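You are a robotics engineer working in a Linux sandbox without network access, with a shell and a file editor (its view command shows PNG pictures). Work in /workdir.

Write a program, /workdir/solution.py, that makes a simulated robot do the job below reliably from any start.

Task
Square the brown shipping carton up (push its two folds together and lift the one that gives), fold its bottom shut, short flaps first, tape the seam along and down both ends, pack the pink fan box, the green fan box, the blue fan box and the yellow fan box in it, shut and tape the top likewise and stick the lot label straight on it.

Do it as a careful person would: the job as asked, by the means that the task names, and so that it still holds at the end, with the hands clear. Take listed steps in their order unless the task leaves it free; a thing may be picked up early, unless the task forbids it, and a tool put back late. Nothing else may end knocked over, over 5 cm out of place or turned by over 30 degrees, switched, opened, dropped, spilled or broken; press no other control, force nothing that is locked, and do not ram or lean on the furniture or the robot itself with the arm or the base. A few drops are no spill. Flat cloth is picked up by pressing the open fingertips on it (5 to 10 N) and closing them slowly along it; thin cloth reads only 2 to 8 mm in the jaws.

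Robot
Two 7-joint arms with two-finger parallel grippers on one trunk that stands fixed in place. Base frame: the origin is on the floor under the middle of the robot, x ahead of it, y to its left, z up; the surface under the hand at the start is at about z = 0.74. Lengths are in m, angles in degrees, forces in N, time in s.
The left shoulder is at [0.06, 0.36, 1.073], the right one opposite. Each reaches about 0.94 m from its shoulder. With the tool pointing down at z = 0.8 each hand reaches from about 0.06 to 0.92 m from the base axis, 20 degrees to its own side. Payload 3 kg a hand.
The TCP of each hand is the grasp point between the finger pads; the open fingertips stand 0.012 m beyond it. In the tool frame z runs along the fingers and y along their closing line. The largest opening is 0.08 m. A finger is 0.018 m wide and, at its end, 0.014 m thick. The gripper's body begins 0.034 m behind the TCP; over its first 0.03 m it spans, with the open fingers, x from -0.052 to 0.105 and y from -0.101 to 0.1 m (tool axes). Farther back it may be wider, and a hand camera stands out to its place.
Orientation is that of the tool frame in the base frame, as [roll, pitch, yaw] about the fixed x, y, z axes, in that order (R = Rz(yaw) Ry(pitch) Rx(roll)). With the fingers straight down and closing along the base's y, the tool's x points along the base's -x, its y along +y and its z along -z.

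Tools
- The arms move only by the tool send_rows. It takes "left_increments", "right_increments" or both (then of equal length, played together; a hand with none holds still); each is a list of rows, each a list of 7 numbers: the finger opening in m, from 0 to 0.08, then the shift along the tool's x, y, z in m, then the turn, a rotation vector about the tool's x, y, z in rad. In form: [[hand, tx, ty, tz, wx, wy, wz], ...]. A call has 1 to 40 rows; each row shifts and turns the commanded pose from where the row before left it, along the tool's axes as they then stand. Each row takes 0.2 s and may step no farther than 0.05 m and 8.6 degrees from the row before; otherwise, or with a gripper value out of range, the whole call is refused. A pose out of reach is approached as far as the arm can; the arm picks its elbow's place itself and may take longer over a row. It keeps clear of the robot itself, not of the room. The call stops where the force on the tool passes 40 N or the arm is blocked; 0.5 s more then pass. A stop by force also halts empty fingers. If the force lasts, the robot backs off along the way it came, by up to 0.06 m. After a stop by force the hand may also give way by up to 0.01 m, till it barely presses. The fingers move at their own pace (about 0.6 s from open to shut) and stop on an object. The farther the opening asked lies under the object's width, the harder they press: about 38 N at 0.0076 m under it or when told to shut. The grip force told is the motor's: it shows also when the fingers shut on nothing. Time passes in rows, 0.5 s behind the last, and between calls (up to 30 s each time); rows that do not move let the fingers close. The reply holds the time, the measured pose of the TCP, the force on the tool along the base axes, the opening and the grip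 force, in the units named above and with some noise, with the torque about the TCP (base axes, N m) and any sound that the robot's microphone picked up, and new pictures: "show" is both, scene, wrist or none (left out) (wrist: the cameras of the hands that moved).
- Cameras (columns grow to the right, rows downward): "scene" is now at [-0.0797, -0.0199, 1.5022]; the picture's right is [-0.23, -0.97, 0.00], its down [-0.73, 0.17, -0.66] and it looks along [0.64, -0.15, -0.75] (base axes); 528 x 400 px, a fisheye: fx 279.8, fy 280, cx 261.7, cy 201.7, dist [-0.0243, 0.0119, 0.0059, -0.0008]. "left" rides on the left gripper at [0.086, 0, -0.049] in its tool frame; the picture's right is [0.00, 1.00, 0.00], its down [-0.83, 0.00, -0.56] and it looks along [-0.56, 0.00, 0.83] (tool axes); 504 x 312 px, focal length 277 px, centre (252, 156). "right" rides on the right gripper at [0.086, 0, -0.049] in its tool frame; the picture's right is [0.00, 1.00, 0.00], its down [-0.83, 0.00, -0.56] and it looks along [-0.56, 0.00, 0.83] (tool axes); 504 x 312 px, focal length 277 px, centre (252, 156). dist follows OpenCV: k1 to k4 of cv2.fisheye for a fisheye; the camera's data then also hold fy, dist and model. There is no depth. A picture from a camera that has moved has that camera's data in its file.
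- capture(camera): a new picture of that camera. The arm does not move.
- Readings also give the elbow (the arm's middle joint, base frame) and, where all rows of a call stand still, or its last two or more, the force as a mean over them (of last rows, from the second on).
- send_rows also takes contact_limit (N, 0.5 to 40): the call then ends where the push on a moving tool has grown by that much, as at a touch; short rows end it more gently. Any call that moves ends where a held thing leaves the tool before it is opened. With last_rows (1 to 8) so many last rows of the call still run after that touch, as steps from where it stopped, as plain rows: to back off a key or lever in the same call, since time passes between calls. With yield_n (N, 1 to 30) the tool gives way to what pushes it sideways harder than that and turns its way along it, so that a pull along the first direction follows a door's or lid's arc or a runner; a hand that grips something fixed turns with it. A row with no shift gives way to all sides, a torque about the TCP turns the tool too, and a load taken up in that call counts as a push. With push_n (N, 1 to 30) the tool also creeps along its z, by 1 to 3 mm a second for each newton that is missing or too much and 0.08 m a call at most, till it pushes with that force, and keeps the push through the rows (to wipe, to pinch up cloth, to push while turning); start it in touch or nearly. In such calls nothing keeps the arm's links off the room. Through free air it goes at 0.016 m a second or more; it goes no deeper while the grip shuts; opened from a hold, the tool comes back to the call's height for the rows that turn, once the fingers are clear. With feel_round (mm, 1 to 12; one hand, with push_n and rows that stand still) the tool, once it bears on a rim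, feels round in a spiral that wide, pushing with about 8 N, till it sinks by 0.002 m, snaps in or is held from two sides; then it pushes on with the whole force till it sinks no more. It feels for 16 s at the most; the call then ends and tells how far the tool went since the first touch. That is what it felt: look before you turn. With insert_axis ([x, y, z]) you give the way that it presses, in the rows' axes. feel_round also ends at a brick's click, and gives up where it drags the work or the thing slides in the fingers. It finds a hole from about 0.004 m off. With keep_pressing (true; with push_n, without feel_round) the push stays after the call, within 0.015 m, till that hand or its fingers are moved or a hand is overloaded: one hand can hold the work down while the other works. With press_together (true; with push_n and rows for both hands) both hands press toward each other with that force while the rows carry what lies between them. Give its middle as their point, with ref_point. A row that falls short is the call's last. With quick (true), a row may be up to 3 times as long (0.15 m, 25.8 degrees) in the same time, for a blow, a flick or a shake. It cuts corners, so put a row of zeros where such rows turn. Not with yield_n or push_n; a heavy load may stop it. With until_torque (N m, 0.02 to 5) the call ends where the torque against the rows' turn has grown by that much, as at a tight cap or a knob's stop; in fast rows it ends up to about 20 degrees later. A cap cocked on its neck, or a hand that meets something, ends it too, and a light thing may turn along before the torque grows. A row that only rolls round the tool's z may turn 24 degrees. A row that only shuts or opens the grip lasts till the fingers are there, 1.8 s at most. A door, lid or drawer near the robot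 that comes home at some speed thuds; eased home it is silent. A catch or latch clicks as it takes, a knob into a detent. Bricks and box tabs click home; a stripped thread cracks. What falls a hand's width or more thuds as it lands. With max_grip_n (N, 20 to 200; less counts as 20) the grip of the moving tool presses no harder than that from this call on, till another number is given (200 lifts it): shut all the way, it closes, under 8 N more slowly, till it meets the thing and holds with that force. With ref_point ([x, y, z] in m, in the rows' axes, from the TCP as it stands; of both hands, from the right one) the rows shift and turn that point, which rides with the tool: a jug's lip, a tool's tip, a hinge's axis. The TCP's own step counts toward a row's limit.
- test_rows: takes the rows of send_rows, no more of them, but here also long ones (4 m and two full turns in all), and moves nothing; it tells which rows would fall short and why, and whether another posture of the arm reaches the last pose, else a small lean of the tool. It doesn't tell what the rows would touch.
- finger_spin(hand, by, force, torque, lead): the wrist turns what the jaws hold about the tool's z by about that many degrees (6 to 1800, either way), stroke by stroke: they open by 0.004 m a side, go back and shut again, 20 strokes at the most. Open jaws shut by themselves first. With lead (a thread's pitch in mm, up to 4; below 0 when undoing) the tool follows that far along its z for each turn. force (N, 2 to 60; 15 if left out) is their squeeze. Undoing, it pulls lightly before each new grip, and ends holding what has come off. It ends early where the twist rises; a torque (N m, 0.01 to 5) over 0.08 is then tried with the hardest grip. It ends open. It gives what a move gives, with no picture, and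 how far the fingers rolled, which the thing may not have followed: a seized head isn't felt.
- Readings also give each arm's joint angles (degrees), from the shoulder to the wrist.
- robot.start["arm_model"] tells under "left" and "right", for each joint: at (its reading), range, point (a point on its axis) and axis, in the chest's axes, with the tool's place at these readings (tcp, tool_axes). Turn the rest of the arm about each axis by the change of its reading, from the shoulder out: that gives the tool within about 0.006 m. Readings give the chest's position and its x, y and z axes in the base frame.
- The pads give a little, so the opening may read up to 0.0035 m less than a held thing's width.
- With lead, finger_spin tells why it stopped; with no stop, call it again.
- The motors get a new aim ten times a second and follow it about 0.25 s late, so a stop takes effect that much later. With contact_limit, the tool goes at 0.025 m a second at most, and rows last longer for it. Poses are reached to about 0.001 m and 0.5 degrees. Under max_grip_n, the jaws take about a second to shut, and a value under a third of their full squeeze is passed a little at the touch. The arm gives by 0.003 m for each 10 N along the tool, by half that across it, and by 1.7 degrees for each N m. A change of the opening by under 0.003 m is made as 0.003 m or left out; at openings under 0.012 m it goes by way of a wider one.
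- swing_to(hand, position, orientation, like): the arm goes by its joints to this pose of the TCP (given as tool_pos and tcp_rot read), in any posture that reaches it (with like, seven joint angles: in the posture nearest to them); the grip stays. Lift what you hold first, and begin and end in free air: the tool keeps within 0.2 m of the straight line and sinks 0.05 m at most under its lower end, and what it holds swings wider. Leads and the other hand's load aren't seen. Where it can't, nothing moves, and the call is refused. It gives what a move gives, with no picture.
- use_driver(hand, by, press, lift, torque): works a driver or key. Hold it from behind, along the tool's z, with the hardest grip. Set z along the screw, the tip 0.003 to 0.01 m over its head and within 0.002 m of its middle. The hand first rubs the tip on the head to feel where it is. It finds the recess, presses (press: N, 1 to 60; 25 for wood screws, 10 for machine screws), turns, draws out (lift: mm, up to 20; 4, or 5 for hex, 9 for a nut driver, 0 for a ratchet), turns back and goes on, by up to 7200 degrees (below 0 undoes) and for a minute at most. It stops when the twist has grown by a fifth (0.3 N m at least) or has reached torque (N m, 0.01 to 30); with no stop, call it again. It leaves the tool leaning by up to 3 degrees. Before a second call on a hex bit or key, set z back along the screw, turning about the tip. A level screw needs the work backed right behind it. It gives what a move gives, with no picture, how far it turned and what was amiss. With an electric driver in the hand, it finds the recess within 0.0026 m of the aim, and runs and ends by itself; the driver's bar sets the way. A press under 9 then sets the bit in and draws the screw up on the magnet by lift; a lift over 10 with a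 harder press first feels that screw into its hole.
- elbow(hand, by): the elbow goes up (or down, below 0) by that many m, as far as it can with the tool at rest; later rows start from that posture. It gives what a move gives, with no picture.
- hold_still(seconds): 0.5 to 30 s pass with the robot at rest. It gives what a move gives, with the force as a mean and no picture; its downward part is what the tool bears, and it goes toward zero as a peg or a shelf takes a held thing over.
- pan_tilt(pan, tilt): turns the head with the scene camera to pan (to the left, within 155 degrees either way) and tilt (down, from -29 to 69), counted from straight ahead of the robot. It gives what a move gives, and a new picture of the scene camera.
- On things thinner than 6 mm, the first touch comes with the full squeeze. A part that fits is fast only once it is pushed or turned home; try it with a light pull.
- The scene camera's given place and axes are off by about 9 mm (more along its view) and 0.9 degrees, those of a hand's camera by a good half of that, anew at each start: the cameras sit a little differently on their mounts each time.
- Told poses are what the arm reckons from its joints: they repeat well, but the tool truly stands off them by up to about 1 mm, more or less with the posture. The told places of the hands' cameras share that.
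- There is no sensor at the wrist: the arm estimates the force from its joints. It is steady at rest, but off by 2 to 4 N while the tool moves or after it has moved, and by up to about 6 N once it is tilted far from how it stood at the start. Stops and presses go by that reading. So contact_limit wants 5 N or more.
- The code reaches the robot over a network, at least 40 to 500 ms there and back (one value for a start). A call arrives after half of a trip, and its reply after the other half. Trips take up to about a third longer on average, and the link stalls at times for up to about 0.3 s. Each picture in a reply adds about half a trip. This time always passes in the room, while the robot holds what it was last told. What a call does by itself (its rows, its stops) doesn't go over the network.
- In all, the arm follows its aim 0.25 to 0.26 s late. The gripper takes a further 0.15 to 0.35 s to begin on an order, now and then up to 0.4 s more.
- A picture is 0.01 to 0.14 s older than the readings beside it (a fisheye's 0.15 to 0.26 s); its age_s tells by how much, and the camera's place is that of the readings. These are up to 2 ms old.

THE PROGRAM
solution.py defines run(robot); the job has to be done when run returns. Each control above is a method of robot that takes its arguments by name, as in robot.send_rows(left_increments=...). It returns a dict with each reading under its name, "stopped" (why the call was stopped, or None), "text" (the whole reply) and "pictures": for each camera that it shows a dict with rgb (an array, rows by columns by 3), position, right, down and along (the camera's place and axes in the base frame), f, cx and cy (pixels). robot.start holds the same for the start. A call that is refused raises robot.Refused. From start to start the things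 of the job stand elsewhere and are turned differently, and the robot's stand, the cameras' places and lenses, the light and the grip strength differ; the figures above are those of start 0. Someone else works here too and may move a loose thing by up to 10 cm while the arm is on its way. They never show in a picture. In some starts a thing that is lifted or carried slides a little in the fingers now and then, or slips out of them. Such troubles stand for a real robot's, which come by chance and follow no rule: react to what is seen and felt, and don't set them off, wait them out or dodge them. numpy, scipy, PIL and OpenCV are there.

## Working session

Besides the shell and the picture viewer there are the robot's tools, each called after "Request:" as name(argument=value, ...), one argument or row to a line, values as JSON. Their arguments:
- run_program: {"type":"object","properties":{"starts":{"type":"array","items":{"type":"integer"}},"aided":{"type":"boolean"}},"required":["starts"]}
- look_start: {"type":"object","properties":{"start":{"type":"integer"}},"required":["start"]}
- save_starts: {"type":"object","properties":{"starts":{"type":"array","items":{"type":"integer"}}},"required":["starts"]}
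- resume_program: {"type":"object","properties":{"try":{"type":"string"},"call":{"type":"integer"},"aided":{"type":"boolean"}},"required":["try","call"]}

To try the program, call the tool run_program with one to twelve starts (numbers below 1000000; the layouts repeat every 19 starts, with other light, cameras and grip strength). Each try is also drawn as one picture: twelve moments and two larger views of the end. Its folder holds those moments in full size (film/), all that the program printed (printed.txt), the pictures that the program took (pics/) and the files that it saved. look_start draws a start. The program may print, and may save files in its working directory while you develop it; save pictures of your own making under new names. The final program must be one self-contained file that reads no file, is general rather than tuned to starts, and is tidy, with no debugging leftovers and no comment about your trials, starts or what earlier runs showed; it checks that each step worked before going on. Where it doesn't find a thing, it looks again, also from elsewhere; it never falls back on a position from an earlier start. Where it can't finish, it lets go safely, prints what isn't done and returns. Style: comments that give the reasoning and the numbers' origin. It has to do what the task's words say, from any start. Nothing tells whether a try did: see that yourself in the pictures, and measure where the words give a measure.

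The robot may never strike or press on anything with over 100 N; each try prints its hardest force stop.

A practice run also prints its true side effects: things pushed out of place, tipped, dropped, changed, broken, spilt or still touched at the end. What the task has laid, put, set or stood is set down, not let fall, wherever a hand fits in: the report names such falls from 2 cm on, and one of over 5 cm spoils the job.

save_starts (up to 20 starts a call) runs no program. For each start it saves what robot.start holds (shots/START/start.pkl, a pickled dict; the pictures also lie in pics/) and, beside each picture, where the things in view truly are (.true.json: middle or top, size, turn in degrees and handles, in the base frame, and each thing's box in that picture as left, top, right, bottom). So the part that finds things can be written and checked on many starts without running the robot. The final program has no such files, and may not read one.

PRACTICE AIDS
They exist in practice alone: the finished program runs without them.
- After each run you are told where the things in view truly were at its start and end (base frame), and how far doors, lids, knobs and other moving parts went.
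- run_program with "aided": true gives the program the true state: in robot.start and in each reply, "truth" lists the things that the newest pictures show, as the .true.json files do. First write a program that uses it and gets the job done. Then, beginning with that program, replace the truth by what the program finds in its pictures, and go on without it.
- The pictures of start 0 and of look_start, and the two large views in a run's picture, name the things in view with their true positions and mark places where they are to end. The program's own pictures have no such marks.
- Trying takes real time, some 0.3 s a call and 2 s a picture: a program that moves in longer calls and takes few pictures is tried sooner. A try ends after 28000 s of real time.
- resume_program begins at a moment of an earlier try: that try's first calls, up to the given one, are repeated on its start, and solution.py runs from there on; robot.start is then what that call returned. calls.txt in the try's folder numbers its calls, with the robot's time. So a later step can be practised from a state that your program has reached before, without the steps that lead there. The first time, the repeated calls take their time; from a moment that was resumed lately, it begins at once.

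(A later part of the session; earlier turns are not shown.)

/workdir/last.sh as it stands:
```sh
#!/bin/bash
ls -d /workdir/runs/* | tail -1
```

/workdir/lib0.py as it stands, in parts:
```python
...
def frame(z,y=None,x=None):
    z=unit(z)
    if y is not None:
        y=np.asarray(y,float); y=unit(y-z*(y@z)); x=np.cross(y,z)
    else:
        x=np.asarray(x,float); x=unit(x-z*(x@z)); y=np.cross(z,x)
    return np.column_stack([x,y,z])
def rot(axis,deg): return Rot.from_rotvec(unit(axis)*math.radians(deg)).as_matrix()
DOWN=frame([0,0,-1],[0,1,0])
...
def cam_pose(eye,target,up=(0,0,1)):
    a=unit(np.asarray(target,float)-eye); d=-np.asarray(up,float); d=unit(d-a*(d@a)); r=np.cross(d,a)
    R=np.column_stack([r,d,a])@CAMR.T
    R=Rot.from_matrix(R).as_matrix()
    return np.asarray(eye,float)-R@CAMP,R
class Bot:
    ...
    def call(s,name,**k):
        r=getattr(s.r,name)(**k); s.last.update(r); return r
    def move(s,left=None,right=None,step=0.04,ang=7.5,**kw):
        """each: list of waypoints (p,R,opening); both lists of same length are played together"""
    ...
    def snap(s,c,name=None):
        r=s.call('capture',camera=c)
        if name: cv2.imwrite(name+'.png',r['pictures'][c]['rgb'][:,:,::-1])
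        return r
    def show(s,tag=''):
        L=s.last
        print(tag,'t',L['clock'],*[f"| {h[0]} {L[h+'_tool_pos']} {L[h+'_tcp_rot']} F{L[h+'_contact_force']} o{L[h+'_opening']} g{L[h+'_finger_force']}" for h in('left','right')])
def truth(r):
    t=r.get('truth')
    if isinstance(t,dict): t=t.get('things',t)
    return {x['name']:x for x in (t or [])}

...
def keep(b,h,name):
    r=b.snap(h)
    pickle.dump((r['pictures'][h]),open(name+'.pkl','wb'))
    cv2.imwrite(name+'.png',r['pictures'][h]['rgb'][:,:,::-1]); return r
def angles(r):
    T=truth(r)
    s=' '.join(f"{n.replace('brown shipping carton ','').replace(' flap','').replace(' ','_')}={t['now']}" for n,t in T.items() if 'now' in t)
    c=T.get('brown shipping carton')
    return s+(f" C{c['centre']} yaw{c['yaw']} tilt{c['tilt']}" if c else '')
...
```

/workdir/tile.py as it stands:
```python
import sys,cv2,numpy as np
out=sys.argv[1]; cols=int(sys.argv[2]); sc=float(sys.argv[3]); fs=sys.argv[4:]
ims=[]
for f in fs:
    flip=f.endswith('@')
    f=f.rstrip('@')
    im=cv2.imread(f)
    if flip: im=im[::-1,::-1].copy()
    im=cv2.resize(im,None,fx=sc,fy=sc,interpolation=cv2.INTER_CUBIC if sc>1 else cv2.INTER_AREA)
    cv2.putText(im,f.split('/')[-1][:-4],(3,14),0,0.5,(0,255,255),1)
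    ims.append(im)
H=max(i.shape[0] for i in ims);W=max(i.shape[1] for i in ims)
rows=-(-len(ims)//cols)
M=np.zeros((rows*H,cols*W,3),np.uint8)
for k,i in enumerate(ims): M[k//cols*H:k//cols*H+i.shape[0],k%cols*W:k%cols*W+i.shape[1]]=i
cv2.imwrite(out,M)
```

```bash
cd /workdir; grep -v "^{" $(./last.sh)/printed.txt | cut -c1-330
```

```text
near t 73.0 | l [0.5415, -0.0213, 0.8449] [-179.9, -70.0, -90.3] F[0.4, 2.4, -1.0] o0.0599 g0.1 | r [0.5408, -0.3034, 0.8453] [179.5, -70.1, 90.7] F[-0.3, -1.6, -1.2] o0.0599 g0.0
touch t 74.6 | l [0.5429, -0.0248, 0.8439] [-179.8, -69.8, -90.2] F[-0.4, 16.3, -0.7] o0.0599 g0.1 | r [0.5409, -0.3005, 0.8457] [179.5, -69.9, 90.3] F[-0.3, -15.2, -0.3] o0.0599 g0.1
up t 75.8 | l [0.5436, -0.0248, 0.8834] [180.0, -69.7, -90.0] F[2.2, 15.8, -1.9] o0.0599 g0.0 | r [0.5406, -0.3007, 0.8845] [179.8, -69.8, 90.0] F[0.5, -15.6, -2.1] o0.0599 g0.1
(([0.541, -0.163, 0.742], 0), [0.541, -0.163, 0.915])
(([0.541, -0.163, 0.742], 0), [0.541, -0.163, 0.915]) 75.8
(([0.541, -0.163, 0.742], 0), [0.541, -0.163, 0.915]) 75.8
(([0.541, -0.163, 0.742], 0), [0.541, -0.163, 0.915]) 75.8
near t 79.3 | l [0.5414, -0.0212, 0.8502] [-78.9, -90.0, 169.1] F[-0.3, 1.7, -1.6] o0.0599 g0.1 | r [0.5411, -0.3043, 0.8503] [54.6, -89.6, -144.2] F[1.7, -1.0, -2.9] o0.0599 g0.0
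touch t 81.1 | l [0.5413, -0.0276, 0.8495] [139.6, -89.8, -49.5] F[-2.6, 20.2, 1.1] o0.0602 g0.6 | r [0.5409, -0.2986, 0.8502] [87.0, -89.8, -177.0] F[0.9, -15.9, -3.0] o0.0602 g0.2
up t 82.8 | l [0.542, -0.0269, 0.8675] [158.8, -89.6, -68.8] F[-2.4, 17.5, -2.4] o0.0602 g1.2 | r [0.5412, -0.2984, 0.8695] [87.9, -89.8, -178.0] F[2.3, -16.4, -2.7] o0.0602 g0.4
(([0.542, -0.162, 0.76], 0), [0.542, -0.163, 0.934])
(([0.542, -0.162, 0.76], 0), [0.542, -0.163, 0.934]) 82.8
(([0.542, -0.162, 0.76], 0), [0.542, -0.163, 0.934]) 82.8
(([0.542, -0.162, 0.76], 0), [0.542, -0.163, 0.934]) 82.8
harder t 86.0 | l [0.5439, -0.0272, 0.8662] [155.6, -89.7, -65.8] F[-2.8, 25.8, -2.4] o0.0602 g0.7 | r [0.5415, -0.2983, 0.8693] [115.1, -89.8, 154.5] F[2.4, -24.2, -1.9] o0.0602 g0.7
up t 87.6 | l [0.5441, -0.0278, 0.8864] [159.2, -89.7, -69.3] F[-1.6, 25.7, -6.4] o0.0602 g0.9 | r [0.5419, -0.2988, 0.8899] [120.0, -89.8, 149.6] F[2.9, -25.2, -1.9] o0.0602 g0.1
(([0.543, -0.163, 0.78], 1), [0.543, -0.163, 0.954])
(([0.543, -0.163, 0.78], 1), [0.543, -0.163, 0.954]) 87.6
(([0.543, -0.163, 0.78], 1), [0.543, -0.163, 0.954]) 87.6
(([0.543, -0.163, 0.78], 1), [0.543, -0.163, 0.954]) 87.6
```

```bash
cd /workdir; cat > e2.py <<'EOF'
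def hand(side,c,beta,tilt,half=0.1215,op=0.06):
    n=-side*Y; u=rot(Y,-beta)@Z
    t=math.radians(tilt)
    z=n*math.cos(t)-u*math.sin(t); R=frame(z,x=u)
    tip=np.array([0.009*np.sign(tilt),0,0.012])
    return c-n*half-R@tip,R,op
def run(robot):
    b=Bot(robot)
    c=np.array([0.541,-0.163,0.885])
    def both(L,**k): return b.move(left=[hand(1,*a) for a in L],right=[hand(-1,*a) for a in L],**k)
    def F(tag):
        L=b.last; print(tag,*[f"{h[0]} y{L[h+'_tool_pos'][1]} z{L[h+'_tool_pos'][2]} F{L[h+'_contact_force']} T{L[h+'_wrist_torque']}" for h in('left','right')])
    both([(c+Z*0.2,0,20,0.15)])
    for t in (20,10,5,0):
        both([(c+Z*0.01,0,t,0.135)]); both([(c,0,t,0.128)],step=0.003); F(f'tilt {t} free')
        both([(c,0,t,0.1175)],step=0.003); F('touch')
        both([(c-Z*0.012,0,t,0.1175)],step=0.002); F('down')
        both([(c-Z*0.012,0,t,0.13)],step=0.003)
EOF
cat lib0.py e2.py > solution.py
```

```text
(no output)
```

Request:
resume_program(
  try="013_start4",
  call=33,
)

```text
start 4: the program ran to its end; ended at 108 s after 21 calls; force stops 0; side effects: none; picture: runs/017_start4/film.png
truly, at the start (base frame, m): brown shipping carton middle [0.545, -0.085, 0.742], turned -90.0 degrees; pink fan box middle [0.51, 0.115, 0.759], turned 0.0 degrees; brown shipping carton inside top [0.5, -0.085, 0.828], turned -90.0 degrees; green fan box middle [0.643, 0.307, 0.759], turned 76.0 degrees; blue fan box middle [0.512, 0.334, 0.759], turned 163.0 degrees; yellow fan box middle [0.744, 0.33, 0.759], turned -110.0 degrees; lot label middle [0.695, 0.13, 0.815], turned -90.0 degrees; brown shipping carton left wall middle [0.545, -0.05, 0.749], turned to 2.0 degrees (shut 90.0, open 0.0); brown shipping carton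 left bottom flap middle [0.455, -0.05, 0.749], turned to 0.0 degrees (shut 90.0, open 0.0); brown shipping carton front bottom flap middle [0.451, -0.085, 0.742], turned to 0.0 degrees (shut 90.0, open 0.0); brown shipping carton left top flap middle [0.635, -0.05, 0.749], turned to 0.0 degrees (shut 90.0, open 0.0); brown shipping carton back wall middle [0.545, -0.255, 0.752], turned to 178.0 degrees (shut 90.0, open 0.0); brown shipping carton front top flap middle [0.639, -0.085, 0.742], turned to 0.0 degrees (shut 90.0, open 0.0); brown shipping carton back bottom flap middle [0.451, -0.255, 0.752], turned to 0.0 degrees (shut 90.0, open 0.0); brown shipping carton back top flap middle [0.639, -0.255, 0.752], turned to 0.0 degrees (shut 90.0, open 0.0); label feeder middle [0.721, 0.13, 0.777], turned -90.0 degrees
truly, at the end (base frame, m): brown shipping carton middle [0.542, -0.163, 0.742], turned -90.0 degrees; pink fan box middle [0.51, 0.115, 0.759], turned 0.0 degrees; green fan box middle [0.643, 0.307, 0.759], turned 76.0 degrees; blue fan box middle [0.512, 0.334, 0.759], turned 163.0 degrees; yellow fan box middle [0.744, 0.33, 0.759], turned -110.0 degrees; lot label middle [0.695, 0.13, 0.815], turned -90.0 degrees; brown shipping carton left wall middle [0.542, -0.041, 0.829], turned to 89.9 degrees (shut 90.0, open 0.0); brown shipping carton right wall middle [0.542, -0.285, 0.829], turned to 89.9 degrees (shut 90.0, open 0.0); brown shipping carton left bottom flap middle [0.452, -0.041, 0.829], turned to 0.0 degrees (shut 90.0, open 0.0); brown shipping carton right bottom flap middle [0.452, -0.285, 0.828], turned to -0.0 degrees (shut 90.0, open 0.0); brown shipping carton left top flap middle [0.632, -0.041, 0.829], turned to 0.0 degrees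 (shut 90.0, open 0.0); brown shipping carton right top flap middle [0.632, -0.285, 0.828], turned to -0.0 degrees (shut 90.0, open 0.0); brown shipping carton back wall middle [0.542, -0.163, 0.915], turned to 90.1 degrees (shut 90.0, open 0.0); brown shipping carton back bottom flap middle [0.448, -0.163, 0.915], turned to 0.0 degrees (shut 90.0, open 0.0); brown shipping carton back top flap middle [0.636, -0.163, 0.915], turned to 0.0 degrees (shut 90.0, open 0.0); brown shipping carton front bottom flap middle [0.448, -0.163, 0.742], turned to 0.1 degrees (shut 90.0, open 0.0)
truly, parts that move: brown shipping carton left wall turns from 90 (shut) to 0 (open) degrees: 2 at the start, 2 to 90.3 on the way, 89.9 at the end; brown shipping carton left bottom flap turns from 90 (shut) to 0 (open) degrees: 0 at the start, 0 to 0 on the way, 0 at the end; brown shipping carton front bottom flap turns from 90 (shut) to 0 (open) degrees: 0 at the start, 0 to 0.1 on the way, 0.1 at the end; brown shipping carton left top flap turns from 90 (shut) to 0 (open) degrees: 0 at the start, 0 to 0 on the way, 0 at the end; brown shipping carton back wall turns from 90 (shut) to 0 (open) degrees: 178 at the start, 89.7 to 178 on the way, 90.1 at the end; brown shipping carton front top flap turns from 90 (shut) to 0 (open) degrees: 0 at the start, 0 to 0 on the way, 0 at the end; brown shipping carton back bottom flap turns from 90 (shut) to 0 (open) degrees: 0 at the start, 0 to 0 on the way, 0 at the end; brown shipping carton back top flap turns from 90 (shut) to 0 (open) degrees: 0 at the start, 0 to 0 on the way, 0 at the end
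tilt 20 free l y-0.0205 z0.8801 F[-0.6, 2.2, -1.8] T[-0.29, 0.06, 0.34] r y-0.3043 z0.8811 F[1.2, -1.2, -2.4] T[0.53, 0.12, 0.24]
touch l y-0.0245 z0.8795 F[-0.5, 13.7, -2.2] T[-0.37, -0.01, 0.21] r y-0.2999 z0.8813 F[0.8, -12.2, -2.2] T[0.46, 0.02, 0.24]
down l y-0.0243 z0.8674 F[0.8, 12.9, -0.6] T[-0.24, 0.08, 0.27] r y-0.3004 z0.8697 F[0.6, -12.7, -1.0] T[0.41, 0.21, 0.27]
tilt 10 free l y-0.0216 z0.8779 F[0.2, 3.6, -1.8] T[-0.34, 0.18, 0.19] r y-0.3039 z0.8784 F[0.1, -0.9, -2.6] T[0.46, 0.12, 0.0]
touch l y-0.0259 z0.8777 F[-2.0, 18.1, 1.9] T[-0.44, 0.3, -0.04] r y-0.2998 z0.8785 F[0.4, -14.5, -2.5] T[0.59, 0.34, -0.04]
down l y-0.0258 z0.8683 F[-2.6, 16.9, 8.9] T[-0.26, 0.27, 0.29] r y-0.2996 z0.8696 F[1.4, -14.5, 8.1] T[0.61, 0.19, 0.23]
tilt 5 free l y-0.0219 z0.877 F[-0.9, 2.8, -1.1] T[-0.35, 0.17, 0.33] r y-0.3028 z0.8775 F[0.9, -1.1, -1.7] T[0.4, 0.04, 0.02]
touch l y-0.0269 z0.8772 F[-2.6, 18.1, 3.4] T[-0.63, 0.3, 0.04] r y-0.2995 z0.8772 F[-0.4, -15.9, -1.4] T[0.57, 0.23, -0.06]
down l y-0.0268 z0.8678 F[-0.6, 16.0, 11.4] T[-0.43, 0.18, 0.24] r y-0.2993 z0.8691 F[0.7, -14.9, 8.0] T[0.76, 0.19, 0.16]
tilt 0 free l y-0.0225 z0.8841 F[-0.2, 3.5, -0.9] T[-0.23, 0.27, 0.32] r y-0.3024 z0.8848 F[0.4, -1.4, -1.5] T[0.37, 0.18, 0.08]
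touch l y-0.0274 z0.8842 F[-2.1, 16.2, -0.6] T[-0.57, 0.27, 0.31] r y-0.2988 z0.8852 F[-0.4, -14.1, -1.4] T[0.56, 0.16, -0.17]
down l y-0.0272 z0.8757 F[2.7, 18.4, 9.9] T[-0.38, 0.24, 0.25] r y-0.2988 z0.8765 F[1.1, -15.2, 8.7] T[0.74, 0.37, 0.09]
```

```bash
cd /workdir; cat > e2.py <<'EOF'
def hand(side,c,beta,tilt,half=0.1215,op=0.04):
    n=-side*Y; u=rot(Y,-beta)@Z
    t=math.radians(tilt)
    z=n*math.cos(t)-u*math.sin(t); R=frame(z,x=u)
    tip=np.array([0.0,0,0.012])
    return c-n*half-R@tip,R,op
def run(robot):
    b=Bot(robot)
    c=np.array([0.541,-0.163,0.86])
    def both(L,**k): return b.move(left=[hand(1,*a) for a in L],right=[hand(-1,*a) for a in L],**k)
    both([(c+Z*0.2,0,20,0.15),(c,0,6,0.14),(c,0,6,0.127)]); b.show('near')
    h=0.1175
    both([(c,0,6,h)],step=0.003); b.show('touch')
    both([(c+Z*0.10,0,6,h)],step=0.02); b.show('up')
    both([(c+Z*0.10-X*0.03*be/90,be,6+be/15,h) for be in range(-5,-91,-5)]); b.show('turned'); print(angles(keep(b,'scene','a')))
    c2=np.array([0.571,-0.163,0.74+0.135])
    both([(c2+Z*0.01,-90,0,h)],step=0.02); b.show('low')
    both([(c2+Z*0.002,-90,0,h)],step=0.002); b.show('low')
    both([(c2,-90,0,h)],step=0.002); b.show('low')
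    both([(c2,-90,0,0.135)],step=0.004); b.show('free')
    both([(c2+Z*0.1,-90,0,0.17),(c2+Z*0.25,0,60,0.2)]); b.show('free'); r=keep(b,'scene','b'); print(angles(r))
    for t in r['truth']: 
        if 'carton' in t['name']: print({k:v for k,v in t.items() if k in('name','centre','pivot','top')})
EOF
cat lib0.py e2.py > solution.py
```

```text
(no output)
```

Request:
resume_program(
  try="013_start4",
  call=33,
  aided=true,
)

```text
start 4: the program ran to its end; ended at 92 s after 11 calls; force stops 0; side effects: none; picture: runs/018_start4/film.png
truly, at the start (base frame, m): brown shipping carton middle [0.545, -0.085, 0.742], turned -90.0 degrees; pink fan box middle [0.51, 0.115, 0.759], turned 0.0 degrees; brown shipping carton inside top [0.5, -0.085, 0.828], turned -90.0 degrees; green fan box middle [0.643, 0.307, 0.759], turned 76.0 degrees; blue fan box middle [0.512, 0.334, 0.759], turned 163.0 degrees; yellow fan box middle [0.744, 0.33, 0.759], turned -110.0 degrees; lot label middle [0.695, 0.13, 0.815], turned -90.0 degrees; brown shipping carton left wall middle [0.545, -0.05, 0.749], turned to 2.0 degrees (shut 90.0, open 0.0); brown shipping carton left bottom flap middle [0.455, -0.05, 0.749], turned to 0.0 degrees (shut 90.0, open 0.0); brown shipping carton front bottom flap middle [0.451, -0.085, 0.742], turned to 0.0 degrees (shut 90.0, open 0.0); brown shipping carton left top flap middle [0.635, -0.05, 0.749], turned to 0.0 degrees (shut 90.0, open 0.0); brown shipping carton back wall middle [0.545, -0.255, 0.752], turned to 178.0 degrees (shut 90.0, open 0.0); brown shipping carton front top flap middle [0.639, -0.085, 0.742], turned to 0.0 degrees (shut 90.0, open 0.0); brown shipping carton back bottom flap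 middle [0.451, -0.255, 0.752], turned to 0.0 degrees (shut 90.0, open 0.0); brown shipping carton back top flap middle [0.639, -0.255, 0.752], turned to 0.0 degrees (shut 90.0, open 0.0); label feeder middle [0.721, 0.13, 0.777], turned -90.0 degrees
truly, at the end (base frame, m): brown shipping carton middle [0.453, -0.164, 0.876], turned -91.0 degrees; pink fan box middle [0.509, 0.121, 0.759], turned 3.0 degrees; green fan box middle [0.643, 0.307, 0.759], turned 76.0 degrees; blue fan box middle [0.512, 0.334, 0.759], turned 163.0 degrees; yellow fan box middle [0.744, 0.33, 0.759], turned -110.0 degrees; lot label middle [0.695, 0.13, 0.815], turned -90.0 degrees; brown shipping carton left bottom flap middle [0.541, -0.041, 0.966], turned to 0.0 degrees (shut 90.0, open 0.0); brown shipping carton right bottom flap middle [0.539, -0.285, 0.966], turned to -0.0 degrees (shut 90.0, open 0.0); brown shipping carton left wall middle [0.541, -0.041, 0.876], turned to 90.9 degrees (shut 90.0, open 0.0); brown shipping carton right wall middle [0.539, -0.285, 0.876], turned to 90.9 degrees (shut 90.0, open 0.0); brown shipping carton back bottom flap middle [0.627, -0.162, 0.97], turned to 0.0 degrees (shut 90.0, open 0.0); brown shipping carton left top flap middle [0.541, -0.041, 0.787], turned to 0.0 degrees (shut 90.0, open 0.0); brown shipping carton right top flap middle [0.539, -0.285, 0.787], turned to -0.0 degrees (shut 90.0, open 0.0); brown shipping carton back wall middle [0.627, -0.162, 0.876], turned to 89.1 degrees (shut 90.0, open 0.0); brown shipping carton front bottom flap middle [0.453, -0.164, 0.97], turned to 0.1 degrees (shut 90.0, open 0.0); red tape gun middle [0.589, -0.511, 0.769], turned 10.0 degrees
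truly, parts that move: brown shipping carton left wall turns from 90 (shut) to 0 (open) degrees: 2 at the start, 2 to 91.1 on the way, 90.9 at the end; brown shipping carton left bottom flap turns from 90 (shut) to 0 (open) degrees: 0 at the start, 0 to 0 on the way, 0 at the end; brown shipping carton front bottom flap turns from 90 (shut) to 0 (open) degrees: 0 at the start, 0 to 0.1 on the way, 0.1 at the end; brown shipping carton left top flap turns from 90 (shut) to 0 (open) degrees: 0 at the start, 0 to 0 on the way, 0 at the end; brown shipping carton back wall turns from 90 (shut) to 0 (open) degrees: 178 at the start, 88.9 to 178 on the way, 89.1 at the end; brown shipping carton front top flap turns from 90 (shut) to 0 (open) degrees: 0 at the start, 0 to 0.9 on the way, 0.9 at the end; brown shipping carton back bottom flap turns from 90 (shut) to 0 (open) degrees: 0 at the start, 0 to 0 on the way, 0 at the end; brown shipping carton back top flap turns from 90 (shut) to 0 (open) degrees: 0 at the start, -0.2 to 0.1 on the way, -0.2 at the end
-4.6] o0.0403 g0.8
left_wall=90.8 right_wall=90.8 left_bottom=0.0 right_top=-0.0 right_bottom=-0.0 left_top=0.0 back_wall=89.2 back_bottom=0.0 back_top=0.0 front_top=0.1 C[0.454, -0.163, 0.959] yaw-91.0 tilt90
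low t 83.3 | l [0.5729, -0.0268, 0.8848] [89.7, 0.0, 0.2] F[0.0, 13.1, 0.3] o0.04 g0.8 | r [0.5711, -0.2983, 0.8855] [-90.3, -0.1, 0.2] F[0.4, -13.1, -4.3] o0.0403 g1.1
low t 85.0 | l [0.573, -0.0274, 0.8776] [89.8, 0.1, 0.2] F[-0.6, 13.2, 2.1] o0.04 g0.5 | r [0.5709, -0.2988, 0.8777] [-90.2, -0.1, 0.1] F[0.8, -15.2, -2.7] o0.0403 g0.6
low t 86.1 | l [0.573, -0.0279, 0.8775] [89.8, 0.1, 0.2] F[-0.9, 13.7, 9.2] o0.04 g0.0 | r [0.571, -0.2993, 0.8766] [-90.1, -0.1, 0.1] F[0.6, -16.7, -0.8] o0.0403 g0.5
free t 88.0 | l [0.5708, -0.0167, 0.8756] [90.4, 0.1, -0.2] F[-1.7, -0.6, 0.9] o0.04 g0.0 | r [0.5709, -0.3097, 0.8762] [-90.0, -0.1, 0.2] F[1.7, -1.9, -1.9] o0.04 g0.0
STOP None ['left hand out of reach, approached as far as the arm can: row 4 (row 4: joint 7 at its end (1 is at the shoulder); short by 0.005 m and 4.0 degrees)']
free t 90.8 | l [0.5703, 0.0207, 0.9813] [91.7, -3.5, -1.3] F[1.0, 4.0, -0.8] o0.04 g0.1 | r [0.5706, -0.3456, 0.9874] [-93.5, -5.7, 3.6] F[1.0, -0.8, -1.9] o0.04 g0.0
left_bottom=0.0 right_bottom=-0.0 left_wall=90.9 right_wall=90.9 back_bottom=0.0 left_top=0.0 right_top=-0.0 back_wall=89.1 front_bottom=0.1 C[0.453, -0.164, 0.876] yaw-91.0 tilt90
{'name': 'brown shipping carton', 'centre': [0.453, -0.164, 0.876]}
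{'name': 'brown shipping carton left bottom flap', 'centre': [0.541, -0.041, 0.966], 'pivot': [0.541, -0.041, 0.923]}
{'name': 'brown shipping carton right bottom flap', 'centre': [0.539, -0.285, 0.966], 'pivot': [0.539, -0.285, 0.923]}
{'name': 'brown shipping carton left wall', 'centre': [0.541, -0.041, 0.876], 'pivot': [0.626, -0.042, 0.876]}
{'name': 'brown shipping carton right wall', 'centre': [0.539, -0.285, 0.876], 'pivot': [0.454, -0.284, 0.876]}
{'name': 'brown shipping carton back bottom flap', 'centre': [0.627, -0.162, 0.97], 'pivot': [0.627, -0.162, 0.927]}
{'name': 'brown shipping carton left top flap', 'centre': [0.541, -0.041, 0.787], 'pivot': [0.541, -0.041, 0.83]}
{'name': 'brown shipping carton right top flap', 'centre': [0.539, -0.285, 0.787], 'pivot': [0.539, -0.285, 0.83]}
{'name': 'brown shipping carton back wall', 'centre': [0.627, -0.162, 0.876], 'pivot': [0.624, -0.282, 0.876]}
{'name': 'brown shipping carton front bottom flap', 'centre': [0.453, -0.164, 0.97], 'pivot': [0.453, -0.164, 0.927]}
```

```bash
cd /workdir; cat $(./last.sh)/printed.txt | cut -c1-230; tail -1 $(./last.sh)/calls.txt
```

```text
near t 73.0 | l [0.5406, -0.0237, 0.8608] [-177.3, -83.9, -93.0] F[0.9, 2.5, -0.9] o0.04 g0.1 | r [0.5408, -0.3014, 0.8618] [178.3, -84.0, 92.0] F[-0.3, -1.8, -1.5] o0.04 g0.0
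touch t 74.6 | l [0.5417, -0.0265, 0.8607] [-178.3, -83.9, -92.0] F[-1.4, 18.0, 2.2] o0.04 g0.5 | r [0.5411, -0.2995, 0.862] [179.1, -83.9, 90.6] F[0.0, -16.1, -0.2] o0.04 g0.2
up t 76.5 | l [0.5428, -0.0262, 0.9591] [-179.8, -83.6, -90.4] F[-1.3, 17.6, -3.9] o0.04 g0.0 | r [0.5419, -0.2993, 0.9613] [-179.7, -83.8, 89.4] F[2.2, -17.4, -3.7] o0.04 g0.6
turned t 81.0 | l [0.5728, -0.0277, 0.9592] [89.7, 0.2, 0.1] F[-0.4, 15.2, -0.7] o0.04 g0.7 | r [0.5713, -0.2987, 0.96] [-90.4, 0.0, 0.0] F[0.1, -15.0, -4.6] o0.0403 g0.8
left_wall=90.8 right_wall=90.8 left_bottom=0.0 right_top=-0.0 right_bottom=-0.0 left_top=0.0 back_wall=89.2 back_bottom=0.0 back_top=0.0 front_top=0.1 C[0.454, -0.163, 0.959] yaw-91.0 tilt90
low t 83.3 | l [0.5729, -0.0268, 0.8848] [89.7, 0.0, 0.2] F[0.0, 13.1, 0.3] o0.04 g0.8 | r [0.5711, -0.2983, 0.8855] [-90.3, -0.1, 0.2] F[0.4, -13.1, -4.3] o0.0403 g1.1
low t 85.0 | l [0.573, -0.0274, 0.8776] [89.8, 0.1, 0.2] F[-0.6, 13.2, 2.1] o0.04 g0.5 | r [0.5709, -0.2988, 0.8777] [-90.2, -0.1, 0.1] F[0.8, -15.2, -2.7] o0.0403 g0.6
low t 86.1 | l [0.573, -0.0279, 0.8775] [89.8, 0.1, 0.2] F[-0.9, 13.7, 9.2] o0.04 g0.0 | r [0.571, -0.2993, 0.8766] [-90.1, -0.1, 0.1] F[0.6, -16.7, -0.8] o0.0403 g0.5
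free t 88.0 | l [0.5708, -0.0167, 0.8756] [90.4, 0.1, -0.2] F[-1.7, -0.6, 0.9] o0.04 g0.0 | r [0.5709, -0.3097, 0.8762] [-90.0, -0.1, 0.2] F[1.7, -1.9, -1.9] o0.04 g0.0
STOP None ['left hand out of reach, approached as far as the arm can: row 4 (row 4: joint 7 at its end (1 is at the shoulder); short by 0.005 m and 4.0 degrees)']
free t 90.8 | l [0.5703, 0.0207, 0.9813] [91.7, -3.5, -1.3] F[1.0, 4.0, -0.8] o0.04 g0.1 | r [0.5706, -0.3456, 0.9874] [-93.5, -5.7, 3.6] F[1.0, -0.8, -1.9] o0.04 g0.0
left_bottom=0.0 right_bottom=-0.0 left_wall=90.9 right_wall=90.9 back_bottom=0.0 left_top=0.0 right_top=-0.0 back_wall=89.1 front_bottom=0.1 C[0.453, -0.164, 0.876] yaw-91.0 tilt90
{'name': 'brown shipping carton', 'centre': [0.453, -0.164, 0.876]}
{'name': 'brown shipping carton left bottom flap', 'centre': [0.541, -0.041, 0.966], 'pivot': [0.541, -0.041, 0.923]}
{'name': 'brown shipping carton right bottom flap', 'centre': [0.539, -0.285, 0.966], 'pivot': [0.539, -0.285, 0.923]}
{'name': 'brown shipping carton left wall', 'centre': [0.541, -0.041, 0.876], 'pivot': [0.626, -0.042, 0.876]}
{'name': 'brown shipping carton right wall', 'centre': [0.539, -0.285, 0.876], 'pivot': [0.454, -0.284, 0.876]}
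{'name': 'brown shipping carton back bottom flap', 'centre': [0.627, -0.162, 0.97], 'pivot': [0.627, -0.162, 0.927]}
{'name': 'brown shipping carton left top flap', 'centre': [0.541, -0.041, 0.787], 'pivot': [0.541, -0.041, 0.83]}
{'name': 'brown shipping carton right top flap', 'centre': [0.539, -0.285, 0.787], 'pivot': [0.539, -0.285, 0.83]}
{'name': 'brown shipping carton back wall', 'centre': [0.627, -0.162, 0.876], 'pivot': [0.624, -0.282, 0.876]}
{'name': 'brown shipping carton front bottom flap', 'centre': [0.453, -0.164, 0.97], 'pivot': [0.453, -0.164, 0.927]}
44 91.3 s capture
```

```bash
cd /workdir; ls runs | tail -3; cp e2.py e2_turn.py; cat > e3.py <<'EOF'
def A(b,keys):
    T=truth(b.snap('scene')); c=T.get('brown shipping carton')
    return ' '.join(f"{k}={T['brown shipping carton '+k]['now']}" for k in keys if 'brown shipping carton '+k in T)+(f" C{c['centre']} {c['yaw']} {c['tilt']}" if c else '')
def run(robot):
    b=Bot(robot)
    RL=frame([0,0,-1],x=[0,1,0])
    b.move(left=[([0.57,0.08,1.0],frame([0,-1,0],x=[0.7,0,0.7])),([0.57,0.08,1.1],frame([0,-1,-0.3],x=[0,0,1])),([0.55,0.2,1.15],frame([0,-0.3,-1],x=[0,-1,0]))],
           right=[([0.57,-0.4,1.0],frame([0,1,0],x=[0.7,0,0.7])),([0.57,-0.4,1.1],frame([0,1,-0.3],x=[0,0,1])),([0.55,-0.36,1.12],DOWN,0.0)])
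    b.show('park')
    # right short flap, closed fingers, tool y along world y
    o=np.array([0.539,-0.285,0.923]); K=['right bottom flap','left wall']
    def at(a,r=0.06,off=0.0):
        t=np.radians(a); d=np.array([0,np.sin(t),np.cos(t)]); n=np.array([0,-np.cos(t),np.sin(t)])
        corner=o+d*r+n*(0.002+off)
        s=1 if a<90 else -1
        return corner+np.array([0,-0.014*s,0.012]),DOWN,0.0
    b.move(right=[(at(0,off=0.02)[0]+Z*0.08,DOWN,0.0),at(0,off=0.02)])
    for lim in (45,89):
        b.move(right=[at(a) for a in range(0,lim+1,5)],step=0.008); b.show(lim); print(A(b,K))
        b.move(right=[at(a,off=0.003) for a in range(lim,-1,-10)]+[at(0,off=0.02)],step=0.01); print('  released',A(b,K))
    for lim in (110,125,140):
        b.move(right=[at(a) for a in range(0,90,10)]+[at(a,r=0.032) for a in range(91,lim+1,3)],step=0.008); b.show(lim); print(A(b,K))
        b.move(right=[at(a,r=0.032,off=0.003) for a in range(lim,90,-10)]+[at(a,off=0.003) for a in range(85,-1,-10)]+[at(0,off=0.02)],step=0.01); print('  released',A(b,K))
    b.call('hold_still',seconds=20); print('later',A(b,K))
EOF
cat lib0.py e3.py > solution.py
```

```text
016_start4
017_start4
018_start4
```

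Request:
resume_program(
  try="018_start4",
  call=44,
  aided=true,
)

```text
start 4: the program ran to its end; ended at 178 s after 24 calls; force stops 4, the hardest at 52 N; side effects: pk carton right bottom is still touched; pk carton front bottom is still touched; picture: runs/019_start4/film.png
truly, at the start (base frame, m): brown shipping carton middle [0.545, -0.085, 0.742], turned -90.0 degrees; pink fan box middle [0.51, 0.115, 0.759], turned 0.0 degrees; brown shipping carton inside top [0.5, -0.085, 0.828], turned -90.0 degrees; green fan box middle [0.643, 0.307, 0.759], turned 76.0 degrees; blue fan box middle [0.512, 0.334, 0.759], turned 163.0 degrees; yellow fan box middle [0.744, 0.33, 0.759], turned -110.0 degrees; lot label middle [0.695, 0.13, 0.815], turned -90.0 degrees; brown shipping carton left wall middle [0.545, -0.05, 0.749], turned to 2.0 degrees (shut 90.0, open 0.0); brown shipping carton left bottom flap middle [0.455, -0.05, 0.749], turned to 0.0 degrees (shut 90.0, open 0.0); brown shipping carton front bottom flap middle [0.451, -0.085, 0.742], turned to 0.0 degrees (shut 90.0, open 0.0); brown shipping carton left top flap middle [0.635, -0.05, 0.749], turned to 0.0 degrees (shut 90.0, open 0.0); brown shipping carton back wall middle [0.545, -0.255, 0.752], turned to 178.0 degrees (shut 90.0, open 0.0); brown shipping carton front top flap middle [0.639, -0.085, 0.742], turned to 0.0 degrees (shut 90.0, open 0.0); brown shipping carton back bottom flap middle [0.451, -0.255, 0.752], turned to 0.0 degrees (shut 90.0, open 0.0); brown shipping carton back top flap middle [0.639, -0.255, 0.752], turned to 0.0 degrees (shut 90.0, open 0.0); label feeder middle [0.721, 0.13, 0.777], turned -90.0 degrees
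truly, at the end (base frame, m): brown shipping carton middle [0.457, -0.142, 0.876], turned -86.0 degrees; pink fan box middle [0.509, 0.121, 0.759], turned 3.0 degrees; green fan box middle [0.643, 0.307, 0.759], turned 76.0 degrees; blue fan box middle [0.512, 0.334, 0.759], turned 163.0 degrees; yellow fan box middle [0.744, 0.33, 0.759], turned -110.0 degrees; lot label middle [0.695, 0.13, 0.815], turned -90.0 degrees; brown shipping carton right bottom flap middle [0.548, -0.213, 0.928], turned to 83.1 degrees (shut 90.0, open 0.0); brown shipping carton right wall middle [0.552, -0.256, 0.876], turned to 91.5 degrees (shut 90.0, open 0.0); brown shipping carton front bottom flap middle [0.461, -0.142, 0.97], turned to 5.4 degrees (shut 90.0, open 0.0); brown shipping carton back bottom flap middle [0.63, -0.126, 0.97], turned to -0.4 degrees (shut 90.0, open 0.0); brown shipping carton back wall middle [0.63, -0.126, 0.876], turned to 88.5 degrees (shut 90.0, open 0.0); brown shipping carton front top flap middle [0.458, -0.142, 0.783], turned to 1.6 degrees (shut 90.0, open 0.0); brown shipping carton back top flap middle [0.627, -0.126, 0.783], turned to 4.2 degrees (shut 90.0, open 0.0); brown shipping carton left bottom flap middle [0.536, -0.013, 0.966], turned to 0.0 degrees (shut 90.0, open 0.0); brown shipping carton left wall middle [0.536, -0.013, 0.876], turned to 91.5 degrees (shut 90.0, open 0.0); brown shipping carton left top flap middle [0.536, -0.013, 0.786], turned to 0.0 degrees (shut 90.0, open 0.0)
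truly, parts that move: brown shipping carton left wall turns from 90 (shut) to 0 (open) degrees: 2 at the start, 2 to 91.5 on the way, 91.5 at the end; brown shipping carton left bottom flap turns from 90 (shut) to 0 (open) degrees: 0 at the start, 0 to 0 on the way, 0 at the end; brown shipping carton front bottom flap turns from 90 (shut) to 0 (open) degrees: 0 at the start, 0 to 7.9 on the way, 5.4 at the end; brown shipping carton left top flap turns from 90 (shut) to 0 (open) degrees: 0 at the start, 0 to 0 on the way, 0 at the end; brown shipping carton back wall turns from 90 (shut) to 0 (open) degrees: 178 at the start, 88.5 to 178 on the way, 88.5 at the end; brown shipping carton front top flap turns from 90 (shut) to 0 (open) degrees: 0 at the start, 0 to 1.6 on the way, 1.6 at the end; brown shipping carton back bottom flap turns from 90 (shut) to 0 (open) degrees: 0 at the start, -0.4 to 0 on the way, -0.4 at the end; brown shipping carton back top flap turns from 90 (shut) to 0 (open) degrees: 0 at the start, -0.2 to 4.3 on the way, 4.2 at the end
k t 97.9 | l [0.5517, 0.2012, 1.1495] [-179.7, -16.9, -90.2] F[0.1, 1.2, -2.1] o0.04 g0.1 | r [0.5492, -0.3598, 1.1198] [-179.8, 0.3, -179.8] F[1.4, -0.2, -0.7] o0.0 g33.3
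45 t 103.0 | l [0.5513, 0.201, 1.1494] [-179.7, -17.0, -90.2] F[0.4, 2.6, -0.3] o0.04 g0.0 | r [0.5394, -0.2586, 0.9818] [179.9, 0.4, -179.9] F[1.5, -3.6, 6.4] o0.0 g33.6
right bottom flap=21.7 left wall=89.8 C[0.453, -0.139, 0.876] -91.0 90
  released right bottom flap=7.8 C[0.453, -0.139, 0.876] -91.0 90
89 t 112.4 | l [0.5512, 0.2013, 1.1498] [-179.7, -17.0, -90.2] F[-0.3, 3.7, -0.8] o0.04 g0.2 | r [0.5398, -0.2377, 0.9511] [179.6, -1.0, -179.5] F[0.4, 0.7, 22.2] o0.0 g33.6
right bottom flap=67.5 left wall=90.4 C[0.453, -0.137, 0.876] -91.0 90
  released right bottom flap=34.3 C[0.452, -0.136, 0.876] -90.0 90
STOP stopped in row 26 (right hand): the force on the tool passed its limit at 46 N (the readings are from after the stop); the commanded pose is now the measured one []
110 t 124.5 | l [0.5517, 0.2012, 1.1493] [-179.8, -17.0, -90.2] F[-0.9, 3.0, -1.2] o0.04 g0.0 | r [0.542, -0.2371, 0.9468] [179.2, -1.9, -179.2] F[1.8, -1.0, 1.1] o0.0098 g0.0
right bottom flap=71.4 left wall=90.2 C[0.455, -0.137, 0.876] -87.0 90
  released right bottom flap=42.8 C[0.452, -0.136, 0.876] -87.0 90
STOP stopped in row 32 (right hand): the force on the tool passed its limit at 44 N (the readings are from after the stop); the commanded pose is now the measured one []
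125 t 139.0 | l [0.5514, 0.2011, 1.1494] [-179.7, -17.0, -90.2] F[-0.9, 1.4, -1.2] o0.04 g0.1 | r [0.5409, -0.2384, 0.9395] [178.9, -1.6, -179.3] F[0.5, 0.5, 4.6] o0.0 g1.0
right bottom flap=82.8 left wall=90.8 C[0.455, -0.139, 0.876] -87.0 90
  released right bottom flap=48.8 C[0.453, -0.137, 0.876] -87.0 90
STOP stopped in row 33 (right hand): the force on the tool passed its limit at 43 N (the readings are from after the stop); the commanded pose is now the measured one []
140 t 153.6 | l [0.5513, 0.2012, 1.1495] [-179.7, -17.0, -90.2] F[-1.0, 3.0, -0.6] o0.04 g0.0 | r [0.5417, -0.2393, 0.9393] [179.2, -1.6, -179.3] F[0.6, -0.1, 3.6] o0.0 g0.2
right bottom flap=83.8 left wall=91.1 C[0.455, -0.141, 0.876] -86.0 90
STOP stopped in row 4 (right hand): the force on the tool passed its limit at 52 N (the readings are from after the stop); the commanded pose is now the measured one []
  released right bottom flap=83.2 left wall=91.5 C[0.457, -0.142, 0.876] -86.0 90
later right bottom flap=83.1 left wall=91.5 C[0.457, -0.142, 0.876] -86.0 90
```

```bash
cd /workdir; cat $(./last.sh)/printed.txt | sed 's/| l [^|]*//' | cut -c1-230; tail -1 $(./last.sh)/calls.txt
```

```text
park t 97.9 | r [0.5492, -0.3598, 1.1198] [-179.8, 0.3, -179.8] F[1.4, -0.2, -0.7] o0.0 g33.3
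45 t 103.0 | r [0.5394, -0.2586, 0.9818] [179.9, 0.4, -179.9] F[1.5, -3.6, 6.4] o0.0 g33.6
right bottom flap=21.7 left wall=89.8 C[0.453, -0.139, 0.876] -91.0 90
  released right bottom flap=7.8 C[0.453, -0.139, 0.876] -91.0 90
89 t 112.4 | r [0.5398, -0.2377, 0.9511] [179.6, -1.0, -179.5] F[0.4, 0.7, 22.2] o0.0 g33.6
right bottom flap=67.5 left wall=90.4 C[0.453, -0.137, 0.876] -91.0 90
  released right bottom flap=34.3 C[0.452, -0.136, 0.876] -90.0 90
STOP stopped in row 26 (right hand): the force on the tool passed its limit at 46 N (the readings are from after the stop); the commanded pose is now the measured one []
110 t 124.5 | r [0.542, -0.2371, 0.9468] [179.2, -1.9, -179.2] F[1.8, -1.0, 1.1] o0.0098 g0.0
right bottom flap=71.4 left wall=90.2 C[0.455, -0.137, 0.876] -87.0 90
  released right bottom flap=42.8 C[0.452, -0.136, 0.876] -87.0 90
STOP stopped in row 32 (right hand): the force on the tool passed its limit at 44 N (the readings are from after the stop); the commanded pose is now the measured one []
125 t 139.0 | r [0.5409, -0.2384, 0.9395] [178.9, -1.6, -179.3] F[0.5, 0.5, 4.6] o0.0 g1.0
right bottom flap=82.8 left wall=90.8 C[0.455, -0.139, 0.876] -87.0 90
  released right bottom flap=48.8 C[0.453, -0.137, 0.876] -87.0 90
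STOP stopped in row 33 (right hand): the force on the tool passed its limit at 43 N (the readings are from after the stop); the commanded pose is now the measured one []
140 t 153.6 | r [0.5417, -0.2393, 0.9393] [179.2, -1.6, -179.3] F[0.6, -0.1, 3.6] o0.0 g0.2
right bottom flap=83.8 left wall=91.1 C[0.455, -0.141, 0.876] -86.0 90
STOP stopped in row 4 (right hand): the force on the tool passed its limit at 52 N (the readings are from after the stop); the commanded pose is now the measured one []
  released right bottom flap=83.2 left wall=91.5 C[0.457, -0.142, 0.876] -86.0 90
later right bottom flap=83.1 left wall=91.5 C[0.457, -0.142, 0.876] -86.0 90
68 177.8 s capture
```

```bash
cd /workdir; cat > e4.py <<'EOF'
def G(b,cam='scene'):
    T=truth(b.snap(cam)); g=T.get('red tape gun'); return g and {k:v for k,v in g.items() if k not in('name','size','box')}
def run(robot):
    b=Bot(robot)
    b.move(left=[([0.57,0.08,1.0],frame([0,-1,0],x=[0.7,0,0.7])),([0.57,0.08,1.1],frame([0,-1,-0.3],x=[0,0,1])),([0.55,0.2,1.15],frame([0,-0.3,-1],x=[0,-1,0]))],
           right=[([0.57,-0.4,1.0],frame([0,1,0],x=[0.7,0,0.7])),([0.57,-0.4,1.1],frame([0,1,-0.3],x=[0,0,1])),([0.55,-0.5,1.05],DOWN,0.06)])
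    Gm=rot(Z,10); g0=np.array([0.589,-0.511,0.769])
    p,R=cam_pose(g0+[0.05,0,0.25],g0+[0.05,0,0],up=(-1,0,0))
    b.move(right=(p,R)); keep(b,'right','top')
    p,R=cam_pose(g0+[-0.08,-0.1,0.16],g0+[0.0,0,0],up=(0,0,-1))
    b.move(right=(p,R)); keep(b,'right','obl')
    R=Gm@DOWN; h=g0+Gm@[-0.055,-0.017,0]
    b.move(right=[(h+Z*0.12,R,0.05),(h,R,0.05)],step=0.025); keep(b,'right','pre')
    b.call('hold_still',seconds=1); b.show('free'); print(b.last['right_wrist_torque'])
    b.move(right=[(h,R,0.0)]*4); b.show('grip'); keep(b,'right','grip')
    b.move(right=(h+Z*0.02,R),step=0.004); b.show('up'); print(G(b))
    b.move(right=(h+Z*0.1,R),step=0.01); b.call('hold_still',seconds=2); b.show('up'); print(b.last['right_wrist_torque'],G(b)); keep(b,'right','up')
    b.call('hold_still',seconds=10); print(G(b))
EOF
cat lib0.py e4.py > solution.py
```

```text
(no output)
```

Request:
resume_program(
  try="018_start4",
  call=44,
  aided=true,
)

```text
start 4: the program ran to its end; ended at 133 s after 18 calls; force stops 0; side effects: pk gun is still touched; picture: runs/020_start4/film.png
truly, at the start (base frame, m): brown shipping carton middle [0.545, -0.085, 0.742], turned -90.0 degrees; pink fan box middle [0.51, 0.115, 0.759], turned 0.0 degrees; brown shipping carton inside top [0.5, -0.085, 0.828], turned -90.0 degrees; green fan box middle [0.643, 0.307, 0.759], turned 76.0 degrees; blue fan box middle [0.512, 0.334, 0.759], turned 163.0 degrees; yellow fan box middle [0.744, 0.33, 0.759], turned -110.0 degrees; lot label middle [0.695, 0.13, 0.815], turned -90.0 degrees; brown shipping carton left wall middle [0.545, -0.05, 0.749], turned to 2.0 degrees (shut 90.0, open 0.0); brown shipping carton left bottom flap middle [0.455, -0.05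, 0.749], turned to 0.0 degrees (shut 90.0, open 0.0); brown shipping carton front bottom flap middle [0.451, -0.085, 0.742], turned to 0.0 degrees (shut 90.0, open 0.0); brown shipping carton left top flap middle [0.635, -0.05, 0.749], turned to 0.0 degrees (shut 90.0, open 0.0); brown shipping carton back wall middle [0.545, -0.255, 0.752], turned to 178.0 degrees (shut 90.0, open 0.0); brown shipping carton front top flap middle [0.639, -0.085, 0.742], turned to 0.0 degrees (shut 90.0, open 0.0); brown shipping carton back bottom flap middle [0.451, -0.255, 0.752], turned to 0.0 degrees (shut 90.0, open 0.0); brown shipping carton back top flap middle [0.639, -0.255, 0.752], turned to 0.0 degrees (shut 90.0, open 0.0); label feeder middle [0.721, 0.13, 0.777], turned -90.0 degrees
truly, at the end (base frame, m): brown shipping carton middle [0.453, -0.164, 0.876], turned -91.0 degrees; pink fan box middle [0.509, 0.121, 0.759], turned 3.0 degrees; green fan box middle [0.643, 0.307, 0.759], turned 76.0 degrees; blue fan box middle [0.512, 0.334, 0.759], turned 163.0 degrees; yellow fan box middle [0.744, 0.33, 0.759], turned -110.0 degrees; lot label middle [0.695, 0.13, 0.815], turned -90.0 degrees; red tape gun middle [0.589, -0.511, 0.869], turned 10.0 degrees; brown shipping carton right wall middle [0.539, -0.285, 0.876], turned to 90.9 degrees (shut 90.0, open 0.0); brown shipping carton right top flap middle [0.539, -0.285, 0.787], turned to -0.0 degrees (shut 90.0, open 0.0); brown shipping carton right bottom flap middle [0.539, -0.285, 0.966], turned to -0.0 degrees (shut 90.0, open 0.0); brown shipping carton left bottom flap middle [0.541, -0.041, 0.966], turned to 0.0 degrees (shut 90.0, open 0.0); brown shipping carton left wall middle [0.541, -0.041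, 0.876], turned to 90.9 degrees (shut 90.0, open 0.0); brown shipping carton back wall middle [0.627, -0.162, 0.876], turned to 89.1 degrees (shut 90.0, open 0.0); brown shipping carton front top flap middle [0.454, -0.164, 0.783], turned to 0.9 degrees (shut 90.0, open 0.0); brown shipping carton back top flap middle [0.627, -0.162, 0.783], turned to -0.2 degrees (shut 90.0, open 0.0); brown shipping carton front bottom flap middle [0.453, -0.164, 0.97], turned to 0.1 degrees (shut 90.0, open 0.0)
truly, parts that move: brown shipping carton left wall turns from 90 (shut) to 0 (open) degrees: 2 at the start, 2 to 90.9 on the way, 90.9 at the end; brown shipping carton left bottom flap turns from 90 (shut) to 0 (open) degrees: 0 at the start, 0 to 0 on the way, 0 at the end; brown shipping carton front bottom flap turns from 90 (shut) to 0 (open) degrees: 0 at the start, 0 to 0.1 on the way, 0.1 at the end; brown shipping carton left top flap turns from 90 (shut) to 0 (open) degrees: 0 at the start, 0 to 0 on the way, 0 at the end; brown shipping carton back wall turns from 90 (shut) to 0 (open) degrees: 178 at the start, 89.1 to 178 on the way, 89.1 at the end; brown shipping carton front top flap turns from 90 (shut) to 0 (open) degrees: 0 at the start, 0 to 0.9 on the way, 0.9 at the end; brown shipping carton back bottom flap turns from 90 (shut) to 0 (open) degrees: 0 at the start, 0 to 0 on the way, 0 at the end; brown shipping carton back top flap turns from 90 (shut) to 0 (open) degrees: 0 at the start, -0.2 to 0 on the way, -0.2 at the end
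free t 109.4 | l [0.5512, 0.2011, 1.1494] [-180.0, -16.9, -90.0] F[-1.0, 3.8, -0.9] o0.04 g0.2 | r [0.5386, -0.5375, 0.7685] [-179.8, 0.0, -169.9] F[0.2, 0.3, -0.5] o0.0501 g0.0
[-0.02, -0.05, -0.09]
grip t 111.7 | l [0.5512, 0.2012, 1.1494] [-180.0, -16.9, -90.0] F[-0.9, 3.7, -0.9] o0.04 g0.1 | r [0.5384, -0.5374, 0.7685] [-179.9, -0.1, -169.8] F[-2.7, 0.5, 2.3] o0.0221 g43.4
up t 114.2 | l [0.5513, 0.2011, 1.1494] [-180.0, -16.9, -90.0] F[-0.3, 3.6, -0.7] o0.04 g0.0 | r [0.5388, -0.5378, 0.7887] [-179.9, -0.1, -169.8] F[1.7, 0.1, -5.6] o0.0221 g42.7
{'centre': [0.589, -0.511, 0.789], 'yaw': 10.0, 'tilt': 0, 'foot_top_z': [0.76, 0.819], 'handles': [[0.5, -0.545, 0.789]]}
up t 120.2 | l [0.5513, 0.2011, 1.1494] [-180.0, -16.9, -90.0] F[-0.4, 3.3, -1.7] o0.04 g0.0 | r [0.538, -0.5372, 0.8685] [-179.9, -0.1, -169.8] F[0.7, 1.0, -5.3] o0.0221 g43.0
[-0.16, 0.37, 0.04] {'centre': [0.589, -0.511, 0.869], 'yaw': 10.0, 'tilt': 0, 'foot_top_z': [0.84, 0.898], 'handles': [[0.5, -0.544, 0.869]]}
{'centre': [0.589, -0.511, 0.869], 'yaw': 10.0, 'tilt': 0, 'foot_top_z': [0.84, 0.898], 'handles': [[0.5, -0.544, 0.869]]}
```

```bash
cd /workdir; L=$(./last.sh); cat $L/printed.txt | sed 's/| l [^|]*//' | cut -c1-230; tail -1 $L/calls.txt; python3 tile.py v/a.png 2 1.5 $L/top.png@ $L/obl.png@ $L/grip.png@ $L/up.png@
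```

```text
free t 109.4 | r [0.5386, -0.5375, 0.7685] [-179.8, 0.0, -169.9] F[0.2, 0.3, -0.5] o0.0501 g0.0
[-0.02, -0.05, -0.09]
grip t 111.7 | r [0.5384, -0.5374, 0.7685] [-179.9, -0.1, -169.8] F[-2.7, 0.5, 2.3] o0.0221 g43.4
up t 114.2 | r [0.5388, -0.5378, 0.7887] [-179.9, -0.1, -169.8] F[1.7, 0.1, -5.6] o0.0221 g42.7
{'centre': [0.589, -0.511, 0.789], 'yaw': 10.0, 'tilt': 0, 'foot_top_z': [0.76, 0.819], 'handles': [[0.5, -0.545, 0.789]]}
up t 120.2 | r [0.538, -0.5372, 0.8685] [-179.9, -0.1, -169.8] F[0.7, 1.0, -5.3] o0.0221 g43.0
[-0.16, 0.37, 0.04] {'centre': [0.589, -0.511, 0.869], 'yaw': 10.0, 'tilt': 0, 'foot_top_z': [0.84, 0.898], 'handles': [[0.5, -0.544, 0.869]]}
{'centre': [0.589, -0.511, 0.869], 'yaw': 10.0, 'tilt': 0, 'foot_top_z': [0.84, 0.898], 'handles': [[0.5, -0.544, 0.869]]}
62 132.7 s capture
```

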